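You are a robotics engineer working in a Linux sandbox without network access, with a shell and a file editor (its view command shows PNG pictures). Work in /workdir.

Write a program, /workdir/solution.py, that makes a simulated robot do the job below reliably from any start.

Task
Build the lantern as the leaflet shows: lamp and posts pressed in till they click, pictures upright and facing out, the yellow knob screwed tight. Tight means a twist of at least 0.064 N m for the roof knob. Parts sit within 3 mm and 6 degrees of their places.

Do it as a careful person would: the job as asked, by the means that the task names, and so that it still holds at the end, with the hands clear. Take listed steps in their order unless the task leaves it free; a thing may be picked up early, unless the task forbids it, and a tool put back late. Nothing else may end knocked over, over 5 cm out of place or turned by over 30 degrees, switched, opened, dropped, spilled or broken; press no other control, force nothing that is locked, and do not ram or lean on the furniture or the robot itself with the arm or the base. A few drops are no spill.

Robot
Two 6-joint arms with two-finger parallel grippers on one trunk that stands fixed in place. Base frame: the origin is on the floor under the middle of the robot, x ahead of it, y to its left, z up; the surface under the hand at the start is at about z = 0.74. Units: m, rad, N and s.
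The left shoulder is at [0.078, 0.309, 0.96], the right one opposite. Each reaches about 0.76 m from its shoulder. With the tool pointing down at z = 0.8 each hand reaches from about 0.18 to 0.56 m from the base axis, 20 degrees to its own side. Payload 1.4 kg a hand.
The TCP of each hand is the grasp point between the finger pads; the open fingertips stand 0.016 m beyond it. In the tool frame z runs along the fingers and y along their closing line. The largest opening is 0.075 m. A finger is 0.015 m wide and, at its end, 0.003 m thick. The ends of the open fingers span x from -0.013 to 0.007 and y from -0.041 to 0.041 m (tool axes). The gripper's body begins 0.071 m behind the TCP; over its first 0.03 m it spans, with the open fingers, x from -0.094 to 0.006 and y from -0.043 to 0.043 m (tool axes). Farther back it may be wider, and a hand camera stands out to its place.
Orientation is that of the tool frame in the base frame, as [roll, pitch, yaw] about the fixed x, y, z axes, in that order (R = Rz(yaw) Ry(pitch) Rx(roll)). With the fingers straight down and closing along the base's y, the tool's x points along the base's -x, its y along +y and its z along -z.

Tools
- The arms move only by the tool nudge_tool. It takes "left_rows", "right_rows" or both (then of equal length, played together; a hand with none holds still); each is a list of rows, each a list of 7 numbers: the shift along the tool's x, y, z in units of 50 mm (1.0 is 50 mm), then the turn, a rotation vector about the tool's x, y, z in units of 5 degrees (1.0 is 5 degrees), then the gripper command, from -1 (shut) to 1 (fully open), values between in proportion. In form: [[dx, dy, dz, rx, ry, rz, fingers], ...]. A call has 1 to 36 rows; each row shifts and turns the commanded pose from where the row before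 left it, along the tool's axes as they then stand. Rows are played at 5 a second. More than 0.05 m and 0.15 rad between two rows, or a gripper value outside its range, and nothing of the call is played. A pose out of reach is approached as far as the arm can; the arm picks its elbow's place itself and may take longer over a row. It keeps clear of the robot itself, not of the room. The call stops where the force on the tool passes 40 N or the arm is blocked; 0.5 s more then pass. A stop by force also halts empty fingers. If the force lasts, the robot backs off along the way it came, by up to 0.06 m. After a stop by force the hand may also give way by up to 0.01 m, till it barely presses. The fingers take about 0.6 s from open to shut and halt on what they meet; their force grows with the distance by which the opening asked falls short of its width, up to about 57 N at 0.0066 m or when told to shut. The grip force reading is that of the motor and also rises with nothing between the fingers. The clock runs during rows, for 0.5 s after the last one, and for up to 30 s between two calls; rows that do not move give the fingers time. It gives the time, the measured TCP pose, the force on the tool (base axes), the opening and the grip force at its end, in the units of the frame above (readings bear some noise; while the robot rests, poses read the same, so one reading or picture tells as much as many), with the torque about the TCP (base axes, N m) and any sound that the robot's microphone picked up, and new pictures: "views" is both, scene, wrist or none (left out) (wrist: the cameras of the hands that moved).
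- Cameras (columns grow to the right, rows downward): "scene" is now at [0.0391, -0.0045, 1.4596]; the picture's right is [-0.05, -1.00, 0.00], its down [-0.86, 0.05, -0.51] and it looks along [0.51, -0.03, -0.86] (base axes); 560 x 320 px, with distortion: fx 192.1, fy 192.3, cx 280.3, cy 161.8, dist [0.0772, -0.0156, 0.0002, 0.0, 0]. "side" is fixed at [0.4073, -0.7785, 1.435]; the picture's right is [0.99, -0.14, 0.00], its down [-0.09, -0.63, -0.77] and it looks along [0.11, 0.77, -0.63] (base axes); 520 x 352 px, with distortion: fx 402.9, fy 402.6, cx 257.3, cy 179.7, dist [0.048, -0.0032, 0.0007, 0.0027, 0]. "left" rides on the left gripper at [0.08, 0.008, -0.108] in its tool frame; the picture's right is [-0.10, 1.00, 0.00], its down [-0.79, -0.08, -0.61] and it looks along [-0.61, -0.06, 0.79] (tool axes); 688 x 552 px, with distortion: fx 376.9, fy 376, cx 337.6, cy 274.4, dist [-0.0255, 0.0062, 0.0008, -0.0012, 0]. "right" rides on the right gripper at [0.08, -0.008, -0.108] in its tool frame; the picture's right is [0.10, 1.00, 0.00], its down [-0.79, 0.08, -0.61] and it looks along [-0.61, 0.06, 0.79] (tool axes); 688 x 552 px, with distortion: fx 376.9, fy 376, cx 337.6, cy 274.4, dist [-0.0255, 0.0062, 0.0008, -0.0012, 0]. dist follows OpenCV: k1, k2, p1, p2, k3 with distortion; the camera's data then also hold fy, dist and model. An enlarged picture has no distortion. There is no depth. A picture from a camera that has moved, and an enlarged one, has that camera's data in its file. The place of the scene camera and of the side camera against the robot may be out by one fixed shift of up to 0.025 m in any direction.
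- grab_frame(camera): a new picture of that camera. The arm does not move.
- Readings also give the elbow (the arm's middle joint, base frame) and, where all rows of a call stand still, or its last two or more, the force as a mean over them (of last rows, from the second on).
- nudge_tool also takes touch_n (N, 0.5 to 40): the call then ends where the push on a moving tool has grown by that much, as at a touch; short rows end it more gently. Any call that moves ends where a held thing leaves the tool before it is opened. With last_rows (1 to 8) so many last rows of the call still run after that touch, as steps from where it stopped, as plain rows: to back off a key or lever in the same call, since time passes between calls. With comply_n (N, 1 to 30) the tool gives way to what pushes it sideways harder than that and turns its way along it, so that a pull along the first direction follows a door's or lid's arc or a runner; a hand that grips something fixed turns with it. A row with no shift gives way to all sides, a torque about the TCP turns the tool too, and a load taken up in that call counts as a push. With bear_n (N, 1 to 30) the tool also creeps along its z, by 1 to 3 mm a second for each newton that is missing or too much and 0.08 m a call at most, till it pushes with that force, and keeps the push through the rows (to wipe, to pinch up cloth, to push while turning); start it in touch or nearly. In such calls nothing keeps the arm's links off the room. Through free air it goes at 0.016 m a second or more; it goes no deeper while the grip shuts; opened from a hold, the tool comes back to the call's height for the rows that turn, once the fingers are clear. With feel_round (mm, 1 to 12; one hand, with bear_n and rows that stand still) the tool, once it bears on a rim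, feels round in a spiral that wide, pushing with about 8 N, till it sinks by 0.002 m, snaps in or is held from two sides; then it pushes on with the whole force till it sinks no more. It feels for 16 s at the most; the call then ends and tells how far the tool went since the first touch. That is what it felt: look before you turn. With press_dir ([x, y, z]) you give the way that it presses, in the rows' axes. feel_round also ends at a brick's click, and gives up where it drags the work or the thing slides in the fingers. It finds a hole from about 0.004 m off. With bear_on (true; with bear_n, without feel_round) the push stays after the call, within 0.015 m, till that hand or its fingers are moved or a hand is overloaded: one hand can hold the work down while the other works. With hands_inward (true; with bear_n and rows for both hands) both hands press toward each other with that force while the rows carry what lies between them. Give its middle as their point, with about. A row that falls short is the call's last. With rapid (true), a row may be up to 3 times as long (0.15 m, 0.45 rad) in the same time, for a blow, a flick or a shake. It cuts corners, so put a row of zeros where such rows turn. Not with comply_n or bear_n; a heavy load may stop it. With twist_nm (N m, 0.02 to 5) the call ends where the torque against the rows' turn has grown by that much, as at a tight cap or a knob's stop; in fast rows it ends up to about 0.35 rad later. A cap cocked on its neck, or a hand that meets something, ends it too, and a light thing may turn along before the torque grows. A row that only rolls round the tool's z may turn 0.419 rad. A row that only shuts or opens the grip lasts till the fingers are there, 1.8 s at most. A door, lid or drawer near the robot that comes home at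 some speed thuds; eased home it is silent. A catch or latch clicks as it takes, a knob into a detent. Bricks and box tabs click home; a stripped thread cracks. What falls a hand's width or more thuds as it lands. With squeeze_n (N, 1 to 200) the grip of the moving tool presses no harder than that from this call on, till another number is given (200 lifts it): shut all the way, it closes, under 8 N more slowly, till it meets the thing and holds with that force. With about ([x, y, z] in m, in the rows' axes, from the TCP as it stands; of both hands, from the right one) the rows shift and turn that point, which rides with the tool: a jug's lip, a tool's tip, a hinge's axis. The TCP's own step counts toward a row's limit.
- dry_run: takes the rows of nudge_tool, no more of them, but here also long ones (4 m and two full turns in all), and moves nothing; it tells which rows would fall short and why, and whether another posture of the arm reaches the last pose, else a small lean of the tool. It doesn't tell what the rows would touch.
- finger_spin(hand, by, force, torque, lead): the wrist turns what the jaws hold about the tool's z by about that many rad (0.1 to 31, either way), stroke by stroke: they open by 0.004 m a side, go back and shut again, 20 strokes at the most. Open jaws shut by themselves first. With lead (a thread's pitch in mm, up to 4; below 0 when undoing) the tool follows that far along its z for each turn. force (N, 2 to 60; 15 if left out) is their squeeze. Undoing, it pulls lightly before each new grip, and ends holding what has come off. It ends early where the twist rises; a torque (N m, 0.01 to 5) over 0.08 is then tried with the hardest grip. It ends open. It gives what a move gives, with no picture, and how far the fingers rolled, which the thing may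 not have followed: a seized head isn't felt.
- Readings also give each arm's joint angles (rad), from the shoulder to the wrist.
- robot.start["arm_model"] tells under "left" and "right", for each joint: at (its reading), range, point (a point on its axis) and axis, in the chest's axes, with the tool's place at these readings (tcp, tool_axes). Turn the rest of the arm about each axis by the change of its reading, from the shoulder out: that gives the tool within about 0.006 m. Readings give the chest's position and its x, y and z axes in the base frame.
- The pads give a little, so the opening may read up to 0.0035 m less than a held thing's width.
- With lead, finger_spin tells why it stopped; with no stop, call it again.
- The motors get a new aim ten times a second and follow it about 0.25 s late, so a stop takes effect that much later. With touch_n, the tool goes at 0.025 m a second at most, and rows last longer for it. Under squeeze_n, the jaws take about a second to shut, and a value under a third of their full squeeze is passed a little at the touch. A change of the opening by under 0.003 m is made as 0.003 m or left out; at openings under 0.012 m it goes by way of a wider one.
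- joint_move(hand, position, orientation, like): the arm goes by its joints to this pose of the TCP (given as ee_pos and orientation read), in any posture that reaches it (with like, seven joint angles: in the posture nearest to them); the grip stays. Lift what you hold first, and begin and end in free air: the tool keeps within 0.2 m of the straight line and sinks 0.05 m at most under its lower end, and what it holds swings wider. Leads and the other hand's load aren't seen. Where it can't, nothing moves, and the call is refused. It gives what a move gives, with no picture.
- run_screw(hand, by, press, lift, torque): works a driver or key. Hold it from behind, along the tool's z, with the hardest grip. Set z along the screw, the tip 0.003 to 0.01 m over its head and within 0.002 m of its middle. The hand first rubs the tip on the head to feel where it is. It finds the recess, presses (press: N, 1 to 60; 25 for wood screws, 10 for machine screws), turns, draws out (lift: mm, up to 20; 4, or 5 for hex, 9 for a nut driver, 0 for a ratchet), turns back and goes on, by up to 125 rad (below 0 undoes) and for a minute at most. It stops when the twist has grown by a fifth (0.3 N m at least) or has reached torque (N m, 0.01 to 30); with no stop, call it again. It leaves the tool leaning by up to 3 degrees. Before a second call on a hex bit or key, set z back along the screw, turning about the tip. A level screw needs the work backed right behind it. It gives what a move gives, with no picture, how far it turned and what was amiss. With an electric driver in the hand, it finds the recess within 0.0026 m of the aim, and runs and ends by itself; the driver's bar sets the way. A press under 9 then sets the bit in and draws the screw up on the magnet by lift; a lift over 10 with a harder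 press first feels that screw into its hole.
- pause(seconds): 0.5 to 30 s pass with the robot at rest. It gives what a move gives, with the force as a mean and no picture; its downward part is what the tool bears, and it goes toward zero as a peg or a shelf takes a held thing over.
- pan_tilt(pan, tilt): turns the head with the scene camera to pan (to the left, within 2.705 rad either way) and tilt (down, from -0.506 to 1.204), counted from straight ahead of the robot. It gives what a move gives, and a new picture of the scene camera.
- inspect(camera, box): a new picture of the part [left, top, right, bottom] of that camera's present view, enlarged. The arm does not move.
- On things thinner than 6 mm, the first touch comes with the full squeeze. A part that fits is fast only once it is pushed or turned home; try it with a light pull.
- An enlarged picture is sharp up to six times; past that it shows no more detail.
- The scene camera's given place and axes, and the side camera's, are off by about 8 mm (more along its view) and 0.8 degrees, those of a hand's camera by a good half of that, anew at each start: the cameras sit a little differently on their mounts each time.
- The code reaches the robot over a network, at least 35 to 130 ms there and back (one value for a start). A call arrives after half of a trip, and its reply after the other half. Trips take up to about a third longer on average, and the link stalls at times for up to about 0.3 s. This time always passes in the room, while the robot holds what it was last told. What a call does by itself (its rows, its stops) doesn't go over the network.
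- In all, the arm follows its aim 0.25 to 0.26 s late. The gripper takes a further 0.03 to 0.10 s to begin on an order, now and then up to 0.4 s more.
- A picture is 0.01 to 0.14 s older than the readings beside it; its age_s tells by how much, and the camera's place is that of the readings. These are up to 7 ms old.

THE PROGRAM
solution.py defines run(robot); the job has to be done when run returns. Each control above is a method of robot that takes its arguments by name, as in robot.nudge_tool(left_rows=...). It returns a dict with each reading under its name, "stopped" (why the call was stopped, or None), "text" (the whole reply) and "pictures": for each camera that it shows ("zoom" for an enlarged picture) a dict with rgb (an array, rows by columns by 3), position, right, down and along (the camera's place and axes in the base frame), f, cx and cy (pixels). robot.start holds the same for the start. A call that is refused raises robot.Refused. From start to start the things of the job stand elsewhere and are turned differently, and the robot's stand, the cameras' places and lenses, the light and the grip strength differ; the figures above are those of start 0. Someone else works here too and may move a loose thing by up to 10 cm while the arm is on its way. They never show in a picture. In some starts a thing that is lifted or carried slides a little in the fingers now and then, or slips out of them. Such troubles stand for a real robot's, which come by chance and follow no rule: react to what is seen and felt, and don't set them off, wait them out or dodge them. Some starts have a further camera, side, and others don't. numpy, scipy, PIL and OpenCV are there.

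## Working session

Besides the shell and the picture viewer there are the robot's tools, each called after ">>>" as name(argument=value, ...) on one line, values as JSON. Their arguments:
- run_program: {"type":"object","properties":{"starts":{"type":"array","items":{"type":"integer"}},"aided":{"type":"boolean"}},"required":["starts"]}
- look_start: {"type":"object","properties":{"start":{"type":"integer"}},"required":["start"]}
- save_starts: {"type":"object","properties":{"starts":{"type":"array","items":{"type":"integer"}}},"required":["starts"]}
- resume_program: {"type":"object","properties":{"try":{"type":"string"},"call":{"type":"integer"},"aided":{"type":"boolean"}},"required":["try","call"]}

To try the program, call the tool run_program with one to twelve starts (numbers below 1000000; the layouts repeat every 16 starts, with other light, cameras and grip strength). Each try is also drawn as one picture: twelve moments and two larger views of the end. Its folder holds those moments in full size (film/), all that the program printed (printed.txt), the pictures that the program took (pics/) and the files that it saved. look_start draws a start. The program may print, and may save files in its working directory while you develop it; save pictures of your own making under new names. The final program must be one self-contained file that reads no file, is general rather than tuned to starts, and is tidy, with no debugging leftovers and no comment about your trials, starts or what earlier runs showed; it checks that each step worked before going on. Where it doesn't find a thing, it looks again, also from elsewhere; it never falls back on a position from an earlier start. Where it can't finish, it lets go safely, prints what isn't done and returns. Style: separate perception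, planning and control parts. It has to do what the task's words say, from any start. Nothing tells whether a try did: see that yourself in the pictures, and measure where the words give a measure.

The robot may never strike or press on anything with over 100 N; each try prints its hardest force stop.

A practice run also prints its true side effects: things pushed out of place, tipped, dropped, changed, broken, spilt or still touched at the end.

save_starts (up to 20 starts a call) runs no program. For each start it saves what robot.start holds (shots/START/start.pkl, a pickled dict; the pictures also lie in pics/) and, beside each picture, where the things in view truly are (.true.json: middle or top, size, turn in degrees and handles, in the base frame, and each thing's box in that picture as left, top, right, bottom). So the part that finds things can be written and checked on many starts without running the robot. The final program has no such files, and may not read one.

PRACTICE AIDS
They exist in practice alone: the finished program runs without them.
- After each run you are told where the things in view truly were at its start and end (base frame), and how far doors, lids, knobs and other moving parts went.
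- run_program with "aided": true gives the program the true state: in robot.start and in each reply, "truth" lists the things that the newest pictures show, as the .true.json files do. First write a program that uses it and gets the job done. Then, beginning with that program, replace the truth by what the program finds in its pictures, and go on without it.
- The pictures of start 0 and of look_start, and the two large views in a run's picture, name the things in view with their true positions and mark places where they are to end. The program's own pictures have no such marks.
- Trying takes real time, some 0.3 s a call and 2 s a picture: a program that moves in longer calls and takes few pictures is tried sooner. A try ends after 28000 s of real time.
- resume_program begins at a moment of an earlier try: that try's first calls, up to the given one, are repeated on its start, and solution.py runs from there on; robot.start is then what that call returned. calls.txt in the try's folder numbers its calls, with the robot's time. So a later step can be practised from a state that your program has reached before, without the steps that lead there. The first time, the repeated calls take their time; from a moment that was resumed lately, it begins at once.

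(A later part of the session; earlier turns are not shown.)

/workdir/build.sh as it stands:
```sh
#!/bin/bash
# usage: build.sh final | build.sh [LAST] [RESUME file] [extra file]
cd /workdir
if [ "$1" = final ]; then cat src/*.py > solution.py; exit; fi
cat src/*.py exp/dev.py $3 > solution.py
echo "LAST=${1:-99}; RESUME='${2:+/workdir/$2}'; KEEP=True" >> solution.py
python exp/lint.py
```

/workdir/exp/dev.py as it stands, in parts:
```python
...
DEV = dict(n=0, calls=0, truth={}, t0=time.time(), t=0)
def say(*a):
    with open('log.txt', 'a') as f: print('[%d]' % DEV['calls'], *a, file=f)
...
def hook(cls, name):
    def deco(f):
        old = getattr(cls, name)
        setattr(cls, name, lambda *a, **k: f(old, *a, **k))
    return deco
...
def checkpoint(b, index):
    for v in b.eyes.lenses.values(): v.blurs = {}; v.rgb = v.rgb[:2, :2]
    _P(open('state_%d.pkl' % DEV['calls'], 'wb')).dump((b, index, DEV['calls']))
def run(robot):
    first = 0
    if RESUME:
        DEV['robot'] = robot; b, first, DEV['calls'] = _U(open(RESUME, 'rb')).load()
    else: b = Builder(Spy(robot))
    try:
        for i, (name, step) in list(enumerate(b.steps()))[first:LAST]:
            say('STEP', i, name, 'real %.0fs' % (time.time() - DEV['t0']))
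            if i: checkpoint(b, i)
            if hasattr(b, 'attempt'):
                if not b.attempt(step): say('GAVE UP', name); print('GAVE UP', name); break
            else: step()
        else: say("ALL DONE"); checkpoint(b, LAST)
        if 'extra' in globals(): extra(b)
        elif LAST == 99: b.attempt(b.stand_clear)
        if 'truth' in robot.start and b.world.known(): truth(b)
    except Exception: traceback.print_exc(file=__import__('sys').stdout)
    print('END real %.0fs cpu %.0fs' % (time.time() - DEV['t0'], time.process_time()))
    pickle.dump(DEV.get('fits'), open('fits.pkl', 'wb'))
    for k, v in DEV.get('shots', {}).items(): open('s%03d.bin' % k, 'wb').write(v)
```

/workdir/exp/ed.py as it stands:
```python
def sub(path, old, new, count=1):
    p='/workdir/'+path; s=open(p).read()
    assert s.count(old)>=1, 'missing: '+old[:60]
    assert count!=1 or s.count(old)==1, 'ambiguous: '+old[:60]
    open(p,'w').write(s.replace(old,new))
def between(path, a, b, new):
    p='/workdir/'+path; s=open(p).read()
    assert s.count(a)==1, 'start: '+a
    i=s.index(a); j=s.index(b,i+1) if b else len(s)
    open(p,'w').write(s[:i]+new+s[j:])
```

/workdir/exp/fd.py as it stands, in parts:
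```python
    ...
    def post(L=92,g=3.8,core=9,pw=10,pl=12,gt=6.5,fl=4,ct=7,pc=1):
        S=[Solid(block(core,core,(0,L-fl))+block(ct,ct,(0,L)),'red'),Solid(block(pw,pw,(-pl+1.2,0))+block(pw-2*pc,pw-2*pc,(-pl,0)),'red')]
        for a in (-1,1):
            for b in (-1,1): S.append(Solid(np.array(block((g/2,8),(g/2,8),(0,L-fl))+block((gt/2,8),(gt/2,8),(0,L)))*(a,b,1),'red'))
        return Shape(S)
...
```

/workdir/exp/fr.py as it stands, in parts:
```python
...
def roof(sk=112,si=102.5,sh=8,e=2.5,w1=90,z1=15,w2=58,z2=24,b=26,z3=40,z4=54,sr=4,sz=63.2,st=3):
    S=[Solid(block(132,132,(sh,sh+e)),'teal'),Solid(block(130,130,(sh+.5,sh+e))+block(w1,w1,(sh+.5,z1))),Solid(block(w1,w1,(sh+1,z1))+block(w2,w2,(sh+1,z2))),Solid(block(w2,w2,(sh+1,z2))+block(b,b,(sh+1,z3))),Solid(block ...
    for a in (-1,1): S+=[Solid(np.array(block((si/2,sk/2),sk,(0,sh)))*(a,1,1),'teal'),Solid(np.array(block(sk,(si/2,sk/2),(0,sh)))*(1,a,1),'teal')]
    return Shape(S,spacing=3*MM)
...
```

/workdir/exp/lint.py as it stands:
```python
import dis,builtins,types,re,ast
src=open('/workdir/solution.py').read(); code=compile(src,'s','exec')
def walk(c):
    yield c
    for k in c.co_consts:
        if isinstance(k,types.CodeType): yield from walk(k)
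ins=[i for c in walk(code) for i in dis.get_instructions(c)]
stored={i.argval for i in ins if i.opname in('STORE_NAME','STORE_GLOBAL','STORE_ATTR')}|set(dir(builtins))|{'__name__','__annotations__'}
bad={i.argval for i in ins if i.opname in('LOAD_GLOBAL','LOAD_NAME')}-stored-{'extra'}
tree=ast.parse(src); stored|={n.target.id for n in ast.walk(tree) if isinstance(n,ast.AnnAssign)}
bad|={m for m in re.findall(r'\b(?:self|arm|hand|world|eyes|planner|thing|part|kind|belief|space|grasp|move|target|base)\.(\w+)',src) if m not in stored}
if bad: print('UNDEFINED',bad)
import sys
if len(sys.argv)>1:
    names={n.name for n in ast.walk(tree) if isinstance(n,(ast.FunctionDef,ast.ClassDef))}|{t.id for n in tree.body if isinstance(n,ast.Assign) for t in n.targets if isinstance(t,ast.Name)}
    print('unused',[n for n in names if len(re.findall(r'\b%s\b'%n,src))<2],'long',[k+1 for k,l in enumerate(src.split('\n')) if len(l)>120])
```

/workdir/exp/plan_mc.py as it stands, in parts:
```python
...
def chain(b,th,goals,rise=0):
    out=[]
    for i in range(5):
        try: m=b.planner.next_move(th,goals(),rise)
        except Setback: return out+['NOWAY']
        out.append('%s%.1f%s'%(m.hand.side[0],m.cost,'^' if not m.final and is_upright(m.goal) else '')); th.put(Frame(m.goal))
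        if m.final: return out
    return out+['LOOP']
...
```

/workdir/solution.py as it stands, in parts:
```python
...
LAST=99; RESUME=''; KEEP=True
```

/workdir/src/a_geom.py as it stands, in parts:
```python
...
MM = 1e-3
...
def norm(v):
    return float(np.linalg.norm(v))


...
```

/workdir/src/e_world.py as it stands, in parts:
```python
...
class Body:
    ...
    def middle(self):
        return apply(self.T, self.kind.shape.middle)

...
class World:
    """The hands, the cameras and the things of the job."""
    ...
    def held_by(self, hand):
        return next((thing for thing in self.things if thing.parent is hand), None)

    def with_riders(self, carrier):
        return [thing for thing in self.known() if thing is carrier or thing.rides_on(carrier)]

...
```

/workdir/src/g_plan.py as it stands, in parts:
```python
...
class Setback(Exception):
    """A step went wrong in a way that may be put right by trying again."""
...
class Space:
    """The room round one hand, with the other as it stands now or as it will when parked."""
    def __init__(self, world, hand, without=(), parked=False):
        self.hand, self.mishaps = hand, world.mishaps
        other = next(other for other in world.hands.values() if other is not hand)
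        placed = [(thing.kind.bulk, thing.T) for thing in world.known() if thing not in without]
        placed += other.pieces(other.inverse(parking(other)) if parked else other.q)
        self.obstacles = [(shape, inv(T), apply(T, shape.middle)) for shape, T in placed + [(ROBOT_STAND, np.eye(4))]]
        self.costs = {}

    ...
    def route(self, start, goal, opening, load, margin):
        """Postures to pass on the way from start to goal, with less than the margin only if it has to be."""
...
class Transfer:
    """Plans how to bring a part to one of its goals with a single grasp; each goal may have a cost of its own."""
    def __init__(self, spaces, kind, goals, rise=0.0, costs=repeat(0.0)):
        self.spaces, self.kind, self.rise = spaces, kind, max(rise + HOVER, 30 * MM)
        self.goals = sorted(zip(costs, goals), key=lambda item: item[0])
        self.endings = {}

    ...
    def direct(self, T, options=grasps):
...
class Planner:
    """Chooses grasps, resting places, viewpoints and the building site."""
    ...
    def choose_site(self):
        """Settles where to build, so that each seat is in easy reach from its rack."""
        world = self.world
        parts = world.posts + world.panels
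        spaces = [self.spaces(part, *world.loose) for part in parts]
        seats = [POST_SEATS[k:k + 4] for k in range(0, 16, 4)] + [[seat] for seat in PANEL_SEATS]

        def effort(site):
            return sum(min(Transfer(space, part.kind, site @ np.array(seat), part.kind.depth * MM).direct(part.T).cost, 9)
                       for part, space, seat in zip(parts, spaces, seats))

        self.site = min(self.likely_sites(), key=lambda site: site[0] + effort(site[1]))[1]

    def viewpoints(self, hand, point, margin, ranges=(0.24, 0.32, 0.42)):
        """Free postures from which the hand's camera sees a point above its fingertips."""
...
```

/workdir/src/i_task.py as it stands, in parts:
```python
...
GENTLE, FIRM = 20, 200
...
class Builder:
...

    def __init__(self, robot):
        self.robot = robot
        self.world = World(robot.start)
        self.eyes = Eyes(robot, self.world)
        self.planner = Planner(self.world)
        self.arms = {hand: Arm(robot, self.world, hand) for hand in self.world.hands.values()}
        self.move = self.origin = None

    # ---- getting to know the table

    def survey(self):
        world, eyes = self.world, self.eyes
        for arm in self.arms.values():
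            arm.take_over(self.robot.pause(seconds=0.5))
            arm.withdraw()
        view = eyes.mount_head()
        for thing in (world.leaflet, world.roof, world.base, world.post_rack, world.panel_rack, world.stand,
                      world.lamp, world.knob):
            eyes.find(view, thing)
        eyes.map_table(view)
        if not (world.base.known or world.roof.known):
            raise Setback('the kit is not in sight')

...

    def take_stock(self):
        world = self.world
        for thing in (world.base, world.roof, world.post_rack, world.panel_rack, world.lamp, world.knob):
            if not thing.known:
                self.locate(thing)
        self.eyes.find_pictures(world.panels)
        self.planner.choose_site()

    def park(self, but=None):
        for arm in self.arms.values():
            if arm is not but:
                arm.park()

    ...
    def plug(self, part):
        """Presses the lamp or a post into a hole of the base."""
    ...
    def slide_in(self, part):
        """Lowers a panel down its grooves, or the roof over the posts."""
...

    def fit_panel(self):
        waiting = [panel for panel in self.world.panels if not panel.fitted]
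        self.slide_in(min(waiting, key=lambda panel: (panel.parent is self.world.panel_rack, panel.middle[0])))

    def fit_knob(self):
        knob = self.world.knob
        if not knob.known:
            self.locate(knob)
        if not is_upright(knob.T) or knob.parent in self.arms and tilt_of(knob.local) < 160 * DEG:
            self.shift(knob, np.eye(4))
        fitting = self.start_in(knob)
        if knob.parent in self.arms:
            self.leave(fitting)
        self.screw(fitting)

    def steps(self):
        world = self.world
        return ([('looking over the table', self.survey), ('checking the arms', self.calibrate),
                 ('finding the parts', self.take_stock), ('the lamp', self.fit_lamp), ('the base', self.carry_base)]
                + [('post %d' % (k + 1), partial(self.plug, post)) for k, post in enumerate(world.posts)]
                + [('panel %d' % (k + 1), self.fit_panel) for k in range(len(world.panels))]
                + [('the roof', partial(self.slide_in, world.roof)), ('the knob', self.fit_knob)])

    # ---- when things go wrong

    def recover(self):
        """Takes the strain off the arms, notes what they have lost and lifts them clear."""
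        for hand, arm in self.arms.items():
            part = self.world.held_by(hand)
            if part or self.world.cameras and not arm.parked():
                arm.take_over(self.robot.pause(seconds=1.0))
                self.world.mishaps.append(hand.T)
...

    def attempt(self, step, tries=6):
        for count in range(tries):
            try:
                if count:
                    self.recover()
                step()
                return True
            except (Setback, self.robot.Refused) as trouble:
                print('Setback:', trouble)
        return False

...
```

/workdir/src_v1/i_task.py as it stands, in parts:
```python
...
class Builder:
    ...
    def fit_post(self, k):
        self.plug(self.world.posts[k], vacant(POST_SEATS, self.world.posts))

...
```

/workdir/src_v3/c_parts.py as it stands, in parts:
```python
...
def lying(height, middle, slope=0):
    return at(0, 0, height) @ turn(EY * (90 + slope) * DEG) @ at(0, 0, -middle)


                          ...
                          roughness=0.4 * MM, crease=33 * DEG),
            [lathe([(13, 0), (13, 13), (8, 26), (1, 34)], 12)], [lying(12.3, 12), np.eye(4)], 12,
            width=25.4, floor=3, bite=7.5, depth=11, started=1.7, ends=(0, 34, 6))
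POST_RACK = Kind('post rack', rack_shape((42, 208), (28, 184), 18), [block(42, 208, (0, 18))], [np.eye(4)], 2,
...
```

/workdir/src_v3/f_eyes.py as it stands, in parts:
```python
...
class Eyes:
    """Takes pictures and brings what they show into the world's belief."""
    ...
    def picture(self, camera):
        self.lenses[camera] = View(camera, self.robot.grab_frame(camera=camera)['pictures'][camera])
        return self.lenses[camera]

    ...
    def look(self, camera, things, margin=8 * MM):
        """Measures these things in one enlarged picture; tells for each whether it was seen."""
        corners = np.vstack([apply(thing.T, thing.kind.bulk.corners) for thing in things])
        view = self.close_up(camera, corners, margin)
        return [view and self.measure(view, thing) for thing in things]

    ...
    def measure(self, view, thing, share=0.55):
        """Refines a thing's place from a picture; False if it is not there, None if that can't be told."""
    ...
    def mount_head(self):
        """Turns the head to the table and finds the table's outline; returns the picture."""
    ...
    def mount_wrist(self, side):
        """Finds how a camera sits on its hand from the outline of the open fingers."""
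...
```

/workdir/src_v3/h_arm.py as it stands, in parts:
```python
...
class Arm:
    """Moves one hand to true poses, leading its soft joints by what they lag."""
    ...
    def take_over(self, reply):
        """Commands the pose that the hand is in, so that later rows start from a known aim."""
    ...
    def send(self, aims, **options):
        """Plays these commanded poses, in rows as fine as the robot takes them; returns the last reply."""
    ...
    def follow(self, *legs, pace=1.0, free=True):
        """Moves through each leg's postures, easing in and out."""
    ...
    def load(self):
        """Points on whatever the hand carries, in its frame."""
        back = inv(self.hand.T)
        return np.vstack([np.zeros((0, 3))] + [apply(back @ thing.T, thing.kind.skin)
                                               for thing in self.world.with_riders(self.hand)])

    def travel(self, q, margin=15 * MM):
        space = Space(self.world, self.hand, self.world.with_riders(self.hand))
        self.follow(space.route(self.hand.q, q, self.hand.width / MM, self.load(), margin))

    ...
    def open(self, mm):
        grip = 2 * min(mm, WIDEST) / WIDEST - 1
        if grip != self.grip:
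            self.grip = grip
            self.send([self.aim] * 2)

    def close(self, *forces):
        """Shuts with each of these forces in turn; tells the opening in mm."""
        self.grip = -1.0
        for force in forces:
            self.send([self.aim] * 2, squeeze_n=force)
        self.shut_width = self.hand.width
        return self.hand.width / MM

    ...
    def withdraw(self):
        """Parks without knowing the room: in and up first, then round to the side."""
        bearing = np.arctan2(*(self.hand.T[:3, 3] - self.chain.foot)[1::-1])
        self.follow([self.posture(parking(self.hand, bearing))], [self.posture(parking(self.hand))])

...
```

```bash
cd /workdir && cat > /tmp/e.py <<'EOF'
exec(open('/workdir/exp/ed.py').read())
sub('src/c_parts.py','''(1, 34)], 12)], [lying(12.3, 12), np.eye(4)], 12,
''','''(1, 34)], 12)], [lying(12.3, 12), lying(12.4, 12, 19), np.eye(4)], 12,
''')
between('src/i_task.py','    def __init__(self, robot):','        view = eyes.mount_head()','''    def __init__(self, robot):
        self.robot = robot
        self.move = self.origin = None
        self.forget()

    def forget(self):
        self.world = World(self.robot.start)
        self.eyes = Eyes(self.robot, self.world)
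        self.planner = Planner(self.world)
        self.arms = {hand: Arm(self.robot, self.world, hand) for hand in self.world.hands.values()}

    # ---- getting to know the table

    def survey(self):
        """Finds the kit and learns the arms' errors from its large parts, which have to stay put meanwhile."""
        self.forget()
        world, eyes = self.world, self.eyes
        for arm in self.arms.values():
            arm.take_over(self.robot.pause(seconds=0.5))
            arm.withdraw()
''')
between('src/i_task.py','        if not (world.base.known or world.roof.known):','    def take_stock(self','''        marks = [thing for thing in (world.base, world.roof) if thing.known]
        if not marks:
            raise Setback('the kit is not in sight')
        for arm in self.arms.values():
            self.calibrate(arm, marks)
            if any(eyes.look('scene', [mark])[0] is False for mark in marks):
                raise Setback('a part was moved while the arms were being checked')

    def calibrate(self, arm, marks):
        """Looks at the marks with a hand's camera, from unlike postures."""
        hand, mounted = arm.hand, self.eyes.mount_wrist(arm.side)
        nearest = min(marks, key=lambda thing: norm(thing.middle - hand.chain.foot))
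        visited = []
        for margin in (60, 45, 35, 30):
            mark = nearest if len(visited) % 2 else marks[0]
            postures = self.planner.viewpoints(hand, mark.middle, margin * MM)
            if postures:
                visited.append(max(postures, key=lambda q: min([norm(q - old) for old in visited],
                                                               default=-norm(q - hand.q))))
                arm.travel(visited[-1], 0.8 * margin * MM)
                mounted = mounted or self.eyes.mount_wrist(arm.side)
                view = self.eyes.picture(arm.side)
                for thing in [mark] + [other for other in marks if other is not mark]:
                    self.eyes.measure(view, thing)
        arm.park()

''')
between('src/i_task.py','    def steps(self):','    # ---- when things go wrong','''    def steps(self):
        return ([('looking over the table', self.survey), ('finding the parts', self.take_stock),
                 ('the lamp', self.fit_lamp), ('the base', self.carry_base)]
                + [('post %d' % k, self.fit_post) for k in (1, 2, 3, 4)]
                + [('panel %d' % k, self.fit_panel) for k in (1, 2, 3, 4)]
                + [('the roof', self.fit_roof), ('the knob', self.fit_knob)])

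''')
between('src/i_task.py','    def fit_panel(self):','    def fit_knob(self','''    def fit_post(self):
        self.plug(next(post for post in self.world.posts if not post.fitted))

    def fit_panel(self):
        waiting = [panel for panel in self.world.panels if not panel.fitted]
        self.slide_in(min(waiting, key=lambda panel: (panel.parent is self.world.panel_rack, panel.middle[0])))

    def fit_roof(self):
        self.slide_in(self.world.roof)

''')
sub('src/i_task.py','tries=6):\n        for count','tries=8):\n        for count')
between('src/g_plan.py','        def effort(site):','        self.site = min(','''        def effort(site):
            transfers = [Transfer(space, part.kind, site @ np.array(seat), part.kind.depth * MM)
                         for part, space, seat in zip(parts, spaces, seats)]
            return sum(min(transfer.direct(part.T).cost, 9) for part, transfer in zip(parts, transfers))

''')
# keep the old step numbers in the dev logs
sub('exp/dev.py',"list(enumerate(b.steps()))[first:LAST]","[(i, s) for i, s in enumerate(b.steps(), 1) if first <= i < LAST]")
sub('exp/dev.py',"if i: checkpoint(b, i)","if i > 1: checkpoint(b, i)")
EOF
python /tmp/e.py; ./build.sh final; python exp/lint.py x; python exp/stat.py 040 | cut -c1-200; for d in runs/040_*; do echo $d $(grep wring $d/log.txt | sed 's/.*wring//; s/ moved//; s/mrad/|/' | tr -d '\n'); done
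```

```text
unused ['__matmul__', '__post_init__'] long []
040_start33 1 0 1 1 1 1 2 2 2 2 2 1 
040_start35 1 0 1 1 1 1 2 2 2 2 2 1 
040_start37 1 0 1 1 1 1 2 2 2 2 2 1 
040_start38 1 0 1 3 1 1 2 2 2 2 2 1 
040_start39 1 0 
040_start40 1 0 1 1 1 1 2 2 2 2 2 1 
040_start41 3 0 1 2 2 1 2 2 2 3 2 1 s10[381][3,-1,2,0,-1,1]
040_start43 1 0 1 1 2 1 2 2 3 3 2 1 s11[414][3,-1,2,0,-1,0]
040_start44 3 0 1 1 1 1 2 2 2 2 2 1 
040_start45 1 0 1 1 1 2 2 2 2 2 2 1 
040_start46 1 0 1 1 1 1 2 2 2 2 2 1 
040_start47 1 0 1 1 1 2 2 2 2 2 2 1 
runs/040_start33 -0.03 7 | 0.11 7 | 0.20 0 | 0.20 0 |
runs/040_start35 0.16 7 | 0.18 1 |
runs/040_start37 0.06 4 | 0.22 1 | 0.21 0 | 0.20 0 |
runs/040_start38 0.04 7 | 0.04 7 | 0.19 0 | 0.19 0 |
runs/040_start39
runs/040_start40 -0.10 9 | -0.08 7 | 0.01 5 | 0.02 7 | 0.02 7 | 0.18 2 | -0.02 9 | 0.03 8 | 0.15 6 | 0.04 8 | 0.09 6 | 0.06 8 | -0.01 5 | 0.19 2 | 0.08 0 | 0.20 0 | 0.20 0 | 0.20 -0 |
runs/040_start41 0.05 12 | 0.18 4 | 0.15 2 | 0.20 2 |
runs/040_start43 0.09 9 | 0.09 4 | 0.23 0 | 0.20 1 |
runs/040_start44 0.05 5 | 0.08 3 | 0.17 -0 | 0.20 0 |
runs/040_start45 0.12 6 | -0.07 5 | 0.21 -0 | 0.20 0 |
runs/040_start46 0.10 5 | 0.20 0 | 0.13 2 | 0.18 0 | 0.19 0 | 0.19 -0 |
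runs/040_start47 0.09 5 | 0.20 1 | 0.21 0 | 0.21 0 |
```

```bash
cd /workdir && cat > exp/drop.py <<'EOF'
DROPS = {'lamp': 1, 'post': 1, 'knob': 1}
@hook(Arm, 'travel')
def _(old, self, q, margin=15 * MM):
    rng = DEV.setdefault('rng', np.random.default_rng(int(abs(sum(DEV['robot'].start['pictures']['scene']['position'])) * 1e4) if 'scene' in DEV['robot'].start.get('pictures', {}) else 0))
    part = self.world.held_by(self.hand)
    if part and not RESUME and DROPS.get(part.kind.name) and self.world.base.parent is None and rng.random() < 0.6:
        DROPS[part.kind.name] -= 1
        space = Space(self.world, self.hand, self.world.with_riders(self.hand))
        path = [self.hand.q] + space.route(self.hand.q, q, self.hand.width / MM, self.load(), margin)
        fine = list(np.vstack([np.linspace(a, b, int(norm(a - b) / 0.03) + 2)[1:] for a, b in zip(path, path[1:])]))
        self.follow(fine[:max(1, int(len(fine) * rng.uniform(0.05, 0.8)))])
        say('  INJECTED DROP', part.kind.name, part.middle / MM)
        w = self.shut_width; self.open(self.hand.width / MM + 14); self.send([self.aim] * 3); self.close(GENTLE); self.shut_width = w
        raise Setback('test drop of the ' + part.kind.name)
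    return old(self, q, margin)
EOF
./build.sh 99 "" exp/drop.py
```

```text
(no output)
```

>>> run_program(starts=[39,48,49,50,51,52,58,59])

```text
start 39: the program ran to its end; ended at 1522 s after 724 calls; force stops 0; side effects: none; picture: runs/041_start39/film.png
truly, at the start (base frame, m): lantern base middle [0.422, -0.003, 0.753], turned -107.0 degrees; picture panel middle [0.45, -0.18, 0.789], turned -90.0 degrees; picture panel middle [0.51, -0.18, 0.789], turned -90.0 degrees; picture panel middle [0.45, -0.29, 0.789], turned -90.0 degrees; picture panel middle [0.51, -0.29, 0.789], turned -90.0 degrees; lantern roof middle [0.339, -0.241, 0.772], turned 157.0 degrees; corner post middle [0.48, 0.295, 0.798], turned -90.0 degrees; corner post middle [0.48, 0.245, 0.798], turned -90.0 degrees; corner post middle [0.48, 0.195, 0.798], turned -90.0 degrees; corner post middle [0.48, 0.145, 0.798], turned -90.0 degrees; candle lamp middle [0.489, 0.383, 0.758], turned -135.0 degrees; roof knob middle [0.536, 0.079, 0.752], turned 80.0 degrees
truly, at the end (base frame, m): lantern base middle [0.288, -0.07, 0.753], turned 0.0 degrees; picture panel middle [0.246, -0.07, 0.811], turned -90.0 degrees; picture panel middle [0.287, -0.028, 0.811], turned 180.0 degrees; picture panel middle [0.288, -0.112, 0.811], turned 0.0 degrees; picture panel middle [0.329, -0.07, 0.811], turned 90.0 degrees; lantern roof middle [0.288, -0.07, 0.883], turned -90.0 degrees; corner post middle [0.246, -0.112, 0.806], turned 180.0 degrees; corner post middle [0.33, -0.028, 0.806], turned 180.0 degrees; corner post middle [0.246, -0.028, 0.806], turned 179.0 degrees; corner post middle [0.33, -0.112, 0.806], turned 90.0 degrees; candle lamp middle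 [0.288, -0.07, 0.783], turned -90.0 degrees; roof knob middle [0.555, 0.201, 0.75], turned -100.0 degrees; cap block middle [0.37, -0.78, 0.755], turned -90.0 degrees
Setback: test drop of the post
Setback: the post is not where it was
Setback: the post is not where it was
Setback: the post is not where it was
Setback: test drop of the knob
Setback: no way to bring the knob to its place
Setback: no way to bring the knob to its place
Setback: no way to bring the knob to its place
Setback: no way to bring the knob to its place
Setback: no way to bring the knob to its place
Setback: no way to bring the knob to its place
Setback: no way to bring the knob to its place
GAVE UP the knob
END real 1941s cpu 141s

start 48: the program ran to its end; ended at 948 s after 438 calls; force stops 0; side effects: none; picture: runs/041_start48/film.png
truly, at the start (base frame, m): lantern base middle [0.39, -0.094, 0.753], turned 53.0 degrees; picture panel middle [0.5, -0.28, 0.789], turned -90.0 degrees; picture panel middle [0.56, -0.28, 0.789], turned -90.0 degrees; picture panel middle [0.5, -0.39, 0.789], turned -90.0 degrees; picture panel middle [0.56, -0.39, 0.789], turned -90.0 degrees; lantern roof middle [0.356, -0.31, 0.772], turned -94.0 degrees; corner post middle [0.53, 0.195, 0.798], turned -90.0 degrees; corner post middle [0.53, 0.145, 0.798], turned -90.0 degrees; corner post middle [0.53, 0.095, 0.798], turned -90.0 degrees; corner post middle [0.53, 0.045, 0.798], turned -90.0 degrees; candle lamp middle [0.374, 0.146, 0.758], turned -130.0 degrees; roof knob middle [0.608, 0.269, 0.752], turned 148.0 degrees; leaflet middle [0.73, -0.107, 0.873], turned -74.0 degrees
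truly, at the end (base frame, m): lantern base middle [0.294, -0.079, 0.753], turned 91.0 degrees; picture panel middle [0.5, -0.28, 0.789], turned -90.0 degrees; picture panel middle [0.56, -0.28, 0.789], turned -90.0 degrees; picture panel middle [0.5, -0.39, 0.789], turned -90.0 degrees; picture panel middle [0.56, -0.39, 0.789], turned -90.0 degrees; lantern roof middle [0.356, -0.31, 0.772], turned -94.0 degrees; corner post middle [0.453, 0.011, 0.792], turned -138.0 degrees; corner post middle [0.253, -0.122, 0.806], turned -179.0 degrees; corner post middle [0.336, -0.037, 0.806], turned -179.0 degrees; corner post middle [0.252, -0.038, 0.806], turned -180.0 degrees; candle lamp middle [0.294, -0.079, 0.783], turned -179.0 degrees; roof knob middle [0.608, 0.269, 0.752], turned 148.0 degrees
Setback: test drop of the post
Setback: the post is nowhere to be seen
Setback: the post is nowhere to be seen
Setback: the post is nowhere to be seen
Setback: the post is nowhere to be seen
Setback: the post is nowhere to be seen
Setback: the post is nowhere to be seen
Setback: the post is nowhere to be seen
GAVE UP post 4
END real 1100s cpu 58s

start 49: the program ran to its end; ended at 1291 s after 651 calls; force stops 0; side effects: none; picture: runs/041_start49/film.png
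truly, at the start (base frame, m): lantern base middle [0.391, 0.0, 0.753], turned 72.0 degrees; picture panel middle [0.45, -0.18, 0.789], turned -90.0 degrees; picture panel middle [0.51, -0.18, 0.789], turned -90.0 degrees; picture panel middle [0.45, -0.29, 0.789], turned -90.0 degrees; picture panel middle [0.51, -0.29, 0.789], turned -90.0 degrees; lantern roof middle [0.321, -0.195, 0.772], turned 72.0 degrees; corner post middle [0.48, 0.295, 0.798], turned -90.0 degrees; corner post middle [0.48, 0.245, 0.798], turned -90.0 degrees; corner post middle [0.48, 0.195, 0.798], turned -90.0 degrees; corner post middle [0.48, 0.145, 0.798], turned -90.0 degrees; candle lamp middle [0.417, 0.344, 0.758], turned -90.0 degrees; roof knob middle [0.547, 0.167, 0.752], turned 44.0 degrees; leaflet middle [0.695, -0.129, 0.873], turned -76.0 degrees
truly, at the end (base frame, m): lantern base middle [0.288, -0.066, 0.753], turned -179.0 degrees; picture panel middle [0.287, -0.024, 0.811], turned -179.0 degrees; picture panel middle [0.331, -0.065, 0.811], turned 91.0 degrees; picture panel middle [0.246, -0.066, 0.811], turned -89.0 degrees; picture panel middle [0.289, -0.108, 0.811], turned 1.0 degrees; lantern roof middle [0.288, -0.065, 0.883], turned 91.0 degrees; corner post middle [0.247, -0.108, 0.806], turned -178.0 degrees; corner post middle [0.329, -0.023, 0.806], turned -178.0 degrees; corner post middle [0.245, -0.024, 0.806], turned -177.0 degrees; corner post middle [0.331, -0.107, 0.806], turned 1.0 degrees; candle lamp middle [0.288, -0.066, 0.783], turned -89.0 degrees; roof knob middle [0.321, 0.338, 0.75], turned -143.0 degrees; cap block middle [0.37, -0.78, 0.755], turned -90.0 degrees
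Setback: test drop of the lamp
Setback: test drop of the post
Setback: test drop of the knob
Setback: no way to bring the knob to its place
Setback: no way to bring the knob to its place
Setback: no way to bring the knob to its place
Setback: no way to bring the knob to its place
Setback: no way to bring the knob to its place
Setback: no way to bring the knob to its place
Setback: no way to bring the knob to its place
GAVE UP the knob
END real 1741s cpu 120s

start 50: the program ran to its end; ended at 232 s after 142 calls; force stops 0; side effects: none; picture: runs/041_start50/film.png
truly, at the start (base frame, m): lantern base middle [0.345, -0.028, 0.753], turned -36.0 degrees; picture panel middle [0.45, -0.18, 0.789], turned -90.0 degrees; picture panel middle [0.51, -0.18, 0.789], turned -90.0 degrees; picture panel middle [0.45, -0.29, 0.789], turned -90.0 degrees; picture panel middle [0.51, -0.29, 0.789], turned -90.0 degrees; lantern roof middle [0.337, -0.291, 0.772], turned -97.0 degrees; corner post middle [0.48, 0.295, 0.798], turned -90.0 degrees; corner post middle [0.48, 0.245, 0.798], turned -90.0 degrees; corner post middle [0.48, 0.195, 0.798], turned -90.0 degrees; corner post middle [0.48, 0.145, 0.798], turned -90.0 degrees; candle lamp middle [0.487, 0.035, 0.758], turned 89.0 degrees; roof knob middle [0.587, 0.259, 0.752], turned 145.0 degrees; leaflet middle [0.708, -0.124, 0.873], turned -76.0 degrees
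truly, at the end (base frame, m): lantern base middle [0.345, -0.028, 0.753], turned -36.0 degrees; picture panel middle [0.45, -0.18, 0.789], turned -90.0 degrees; picture panel middle [0.51, -0.18, 0.789], turned -90.0 degrees; picture panel middle [0.45, -0.29, 0.789], turned -90.0 degrees; picture panel middle [0.51, -0.29, 0.789], turned -90.0 degrees; lantern roof middle [0.337, -0.291, 0.772], turned -97.0 degrees; corner post middle [0.48, 0.295, 0.798], turned -90.0 degrees; corner post middle [0.48, 0.245, 0.798], turned -90.0 degrees; corner post middle [0.48, 0.195, 0.798], turned -90.0 degrees; corner post middle [0.48, 0.145, 0.798], turned -87.0 degrees; candle lamp middle [0.732, 0.167, 0.756], turned -37.0 degrees; roof knob middle [0.591, 0.268, 0.752], turned -118.0 degrees; cap block middle [0.37, -0.78, 0.755], turned -90.0 degrees
Setback: test drop of the lamp
Setback: no way to bring the lamp to its place
Setback: no way to bring the lamp to its place
Setback: no way to bring the lamp to its place
Setback: no way to bring the lamp to its place
Setback: no way to bring the lamp to its place
Setback: no way to bring the lamp to its place
Setback: no way to bring the lamp to its place
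GAVE UP the lamp
END real 322s cpu 47s

start 51: the program ran to its end; ended at 313 s after 174 calls; force stops 0; side effects: none; picture: runs/041_start51/film.png
truly, at the start (base frame, m): lantern base middle [0.367, 0.247, 0.753], turned -93.0 degrees; picture panel middle [0.45, -0.28, 0.789], turned -90.0 degrees; picture panel middle [0.51, -0.28, 0.789], turned -90.0 degrees; picture panel middle [0.45, -0.39, 0.789], turned -90.0 degrees; picture panel middle [0.51, -0.39, 0.789], turned -90.0 degrees; lantern roof middle [0.321, -0.218, 0.772], turned -103.0 degrees; corner post middle [0.48, 0.195, 0.798], turned -90.0 degrees; corner post middle [0.48, 0.145, 0.798], turned -90.0 degrees; corner post middle [0.48, 0.095, 0.798], turned -90.0 degrees; corner post middle [0.48, 0.045, 0.798], turned -90.0 degrees; candle lamp middle [0.498, -0.096, 0.758], turned -29.0 degrees; roof knob middle [0.573, 0.2, 0.752], turned 122.0 degrees
truly, at the end (base frame, m): lantern base middle [0.367, 0.247, 0.753], turned -93.0 degrees; picture panel middle [0.45, -0.28, 0.789], turned -90.0 degrees; picture panel middle [0.51, -0.28, 0.789], turned -90.0 degrees; picture panel middle [0.45, -0.39, 0.789], turned -90.0 degrees; picture panel middle [0.51, -0.39, 0.789], turned -90.0 degrees; lantern roof middle [0.321, -0.218, 0.772], turned -103.0 degrees; corner post middle [0.48, 0.195, 0.798], turned -90.0 degrees; corner post middle [0.48, 0.145, 0.798], turned -90.0 degrees; corner post middle [0.48, 0.095, 0.798], turned -90.0 degrees; corner post middle [0.48, 0.045, 0.798], turned -90.0 degrees; candle lamp middle [0.33, 0.152, 0.756], turned -158.0 degrees; roof knob middle [0.573, 0.2, 0.752], turned 122.0 degrees
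Setback: test drop of the lamp
Setback: no way to bring the lamp to its place
Setback: no way to bring the lamp to its place
Setback: no way to bring the lamp to its place
Setback: no way to bring the lamp to its place
Setback: no way to bring the lamp to its place
Setback: no way to bring the lamp to its place
Setback: no way to bring the lamp to its place
GAVE UP the lamp
END real 418s cpu 62s

start 52: the program ran to its end; ended at 228 s after 137 calls; force stops 0; side effects: none; picture: runs/041_start52/film.png
truly, at the start (base frame, m): lantern base middle [0.463, -0.048, 0.753], turned -108.0 degrees; picture panel middle [0.45, -0.23, 0.789], turned -90.0 degrees; picture panel middle [0.51, -0.23, 0.789], turned -90.0 degrees; picture panel middle [0.45, -0.34, 0.789], turned -90.0 degrees; picture panel middle [0.51, -0.34, 0.789], turned -90.0 degrees; lantern roof middle [0.297, -0.314, 0.772], turned -150.0 degrees; corner post middle [0.48, 0.245, 0.798], turned -90.0 degrees; corner post middle [0.48, 0.195, 0.798], turned -90.0 degrees; corner post middle [0.48, 0.145, 0.798], turned -90.0 degrees; corner post middle [0.48, 0.095, 0.798], turned -90.0 degrees; candle lamp middle [0.374, 0.312, 0.758], turned 142.0 degrees; roof knob middle [0.282, -0.07, 0.752], turned -121.0 degrees; leaflet middle [0.698, 0.043, 0.873], turned -79.0 degrees
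truly, at the end (base frame, m): lantern base middle [0.463, -0.048, 0.753], turned -108.0 degrees; picture panel middle [0.45, -0.23, 0.789], turned -90.0 degrees; picture panel middle [0.51, -0.23, 0.789], turned -90.0 degrees; picture panel middle [0.45, -0.34, 0.789], turned -90.0 degrees; picture panel middle [0.51, -0.34, 0.789], turned -90.0 degrees; lantern roof middle [0.297, -0.314, 0.772], turned -150.0 degrees; corner post middle [0.48, 0.245, 0.798], turned -90.0 degrees; corner post middle [0.48, 0.195, 0.798], turned -90.0 degrees; corner post middle [0.48, 0.145, 0.798], turned -90.0 degrees; corner post middle [0.48, 0.095, 0.798], turned -90.0 degrees; candle lamp middle [0.287, 0.268, 0.756], turned -137.0 degrees; roof knob middle [0.282, -0.07, 0.752], turned -121.0 degrees
Setback: test drop of the lamp
Setback: no way to bring the lamp to its place
Setback: no way to bring the lamp to its place
Setback: no way to bring the lamp to its place
Setback: no way to bring the lamp to its place
Setback: no way to bring the lamp to its place
Setback: no way to bring the lamp to its place
Setback: no way to bring the lamp to its place
GAVE UP the lamp
END real 323s cpu 56s

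start 58: the program ran to its end; ended at 1125 s after 524 calls; force stops 0; side effects: none; picture: runs/041_start58/film.png
truly, at the start (base frame, m): lantern base middle [0.383, -0.105, 0.753], turned 32.0 degrees; picture panel middle [0.5, -0.23, 0.789], turned -90.0 degrees; picture panel middle [0.56, -0.23, 0.789], turned -90.0 degrees; picture panel middle [0.5, -0.34, 0.789], turned -90.0 degrees; picture panel middle [0.56, -0.34, 0.789], turned -90.0 degrees; lantern roof middle [0.362, -0.361, 0.772], turned 134.0 degrees; corner post middle [0.53, 0.245, 0.798], turned -90.0 degrees; corner post middle [0.53, 0.195, 0.798], turned -90.0 degrees; corner post middle [0.53, 0.145, 0.798], turned -90.0 degrees; corner post middle [0.53, 0.095, 0.798], turned -90.0 degrees; candle lamp middle [0.566, 0.017, 0.758], turned 177.0 degrees; roof knob middle [0.404, 0.228, 0.752], turned 44.0 degrees; cap block middle [0.42, -0.83, 0.755], turned -90.0 degrees
truly, at the end (base frame, m): lantern base middle [0.312, -0.087, 0.753], turned 91.0 degrees; picture panel middle [0.5, -0.23, 0.789], turned -90.0 degrees; picture panel middle [0.56, -0.23, 0.789], turned -90.0 degrees; picture panel middle [0.5, -0.34, 0.789], turned -90.0 degrees; picture panel middle [0.56, -0.34, 0.789], turned -90.0 degrees; lantern roof middle [0.36, -0.451, 0.772], turned 134.0 degrees; corner post middle [0.53, 0.245, 0.798], turned -90.0 degrees; corner post middle [0.53, 0.195, 0.798], turned -90.0 degrees; corner post middle [0.53, 0.145, 0.798], turned -90.0 degrees; corner post middle [0.437, 0.018, 0.792], turned -126.0 degrees; candle lamp middle [0.312, -0.087, 0.783], turned -179.0 degrees; roof knob middle [0.404, 0.228, 0.752], turned 44.0 degrees
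Setback: a part was moved while the arms were being checked
Setback: test drop of the post
Setback: the post is not where it was
Setback: the post is not where it was
Setback: the post is not where it was
Setback: no way to bring the post to its place
Setback: no way to bring the post to its place
Setback: no way to bring the post to its place
Setback: no way to bring the post to its place
GAVE UP post 1
END real 1303s cpu 125s

start 59: the program ran to its end; ended at 417 s after 166 calls; force stops 0; side effects: none; picture: runs/041_start59/film.png
truly, at the start (base frame, m): lantern base middle [0.475, -0.212, 0.753], turned 42.0 degrees; picture panel middle [0.45, -0.38, 0.789], turned -90.0 degrees; picture panel middle [0.51, -0.38, 0.789], turned -90.0 degrees; picture panel middle [0.45, -0.49, 0.789], turned -90.0 degrees; picture panel middle [0.51, -0.49, 0.789], turned -90.0 degrees; lantern roof middle [0.314, -0.46, 0.772], turned -147.0 degrees; corner post middle [0.48, 0.095, 0.798], turned -90.0 degrees; corner post middle [0.48, 0.045, 0.798], turned -90.0 degrees; corner post middle [0.48, -0.005, 0.798], turned -90.0 degrees; corner post middle [0.48, -0.055, 0.798], turned -90.0 degrees; candle lamp middle [0.271, -0.21, 0.758], turned -17.0 degrees; roof knob middle [0.273, -0.064, 0.752], turned -30.0 degrees
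truly, at the end (base frame, m): lantern base middle [0.475, -0.212, 0.753], turned 42.0 degrees; picture panel middle [0.45, -0.38, 0.789], turned -90.0 degrees; picture panel middle [0.51, -0.38, 0.789], turned -90.0 degrees; picture panel middle [0.45, -0.49, 0.789], turned -90.0 degrees; picture panel middle [0.51, -0.49, 0.789], turned -90.0 degrees; lantern roof middle [0.314, -0.46, 0.772], turned -147.0 degrees; corner post middle [0.48, 0.095, 0.798], turned -90.0 degrees; corner post middle [0.48, 0.045, 0.798], turned -90.0 degrees; corner post middle [0.48, -0.005, 0.798], turned -90.0 degrees; corner post middle [0.48, -0.055, 0.798], turned -90.0 degrees; candle lamp middle [0.419, -0.278, 0.764], turned -84.0 degrees; roof knob middle [0.273, -0.064, 0.752], turned -30.0 degrees
Setback: test drop of the lamp
Setback: no way to bring the lamp to its place
Setback: no way to bring the lamp to its place
Setback: no way to bring the lamp to its place
Setback: no way to bring the lamp to its place
Setback: no way to bring the lamp to its place
Setback: no way to bring the lamp to its place
Setback: no way to bring the lamp to its place
GAVE UP the lamp
END real 637s cpu 210s
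```

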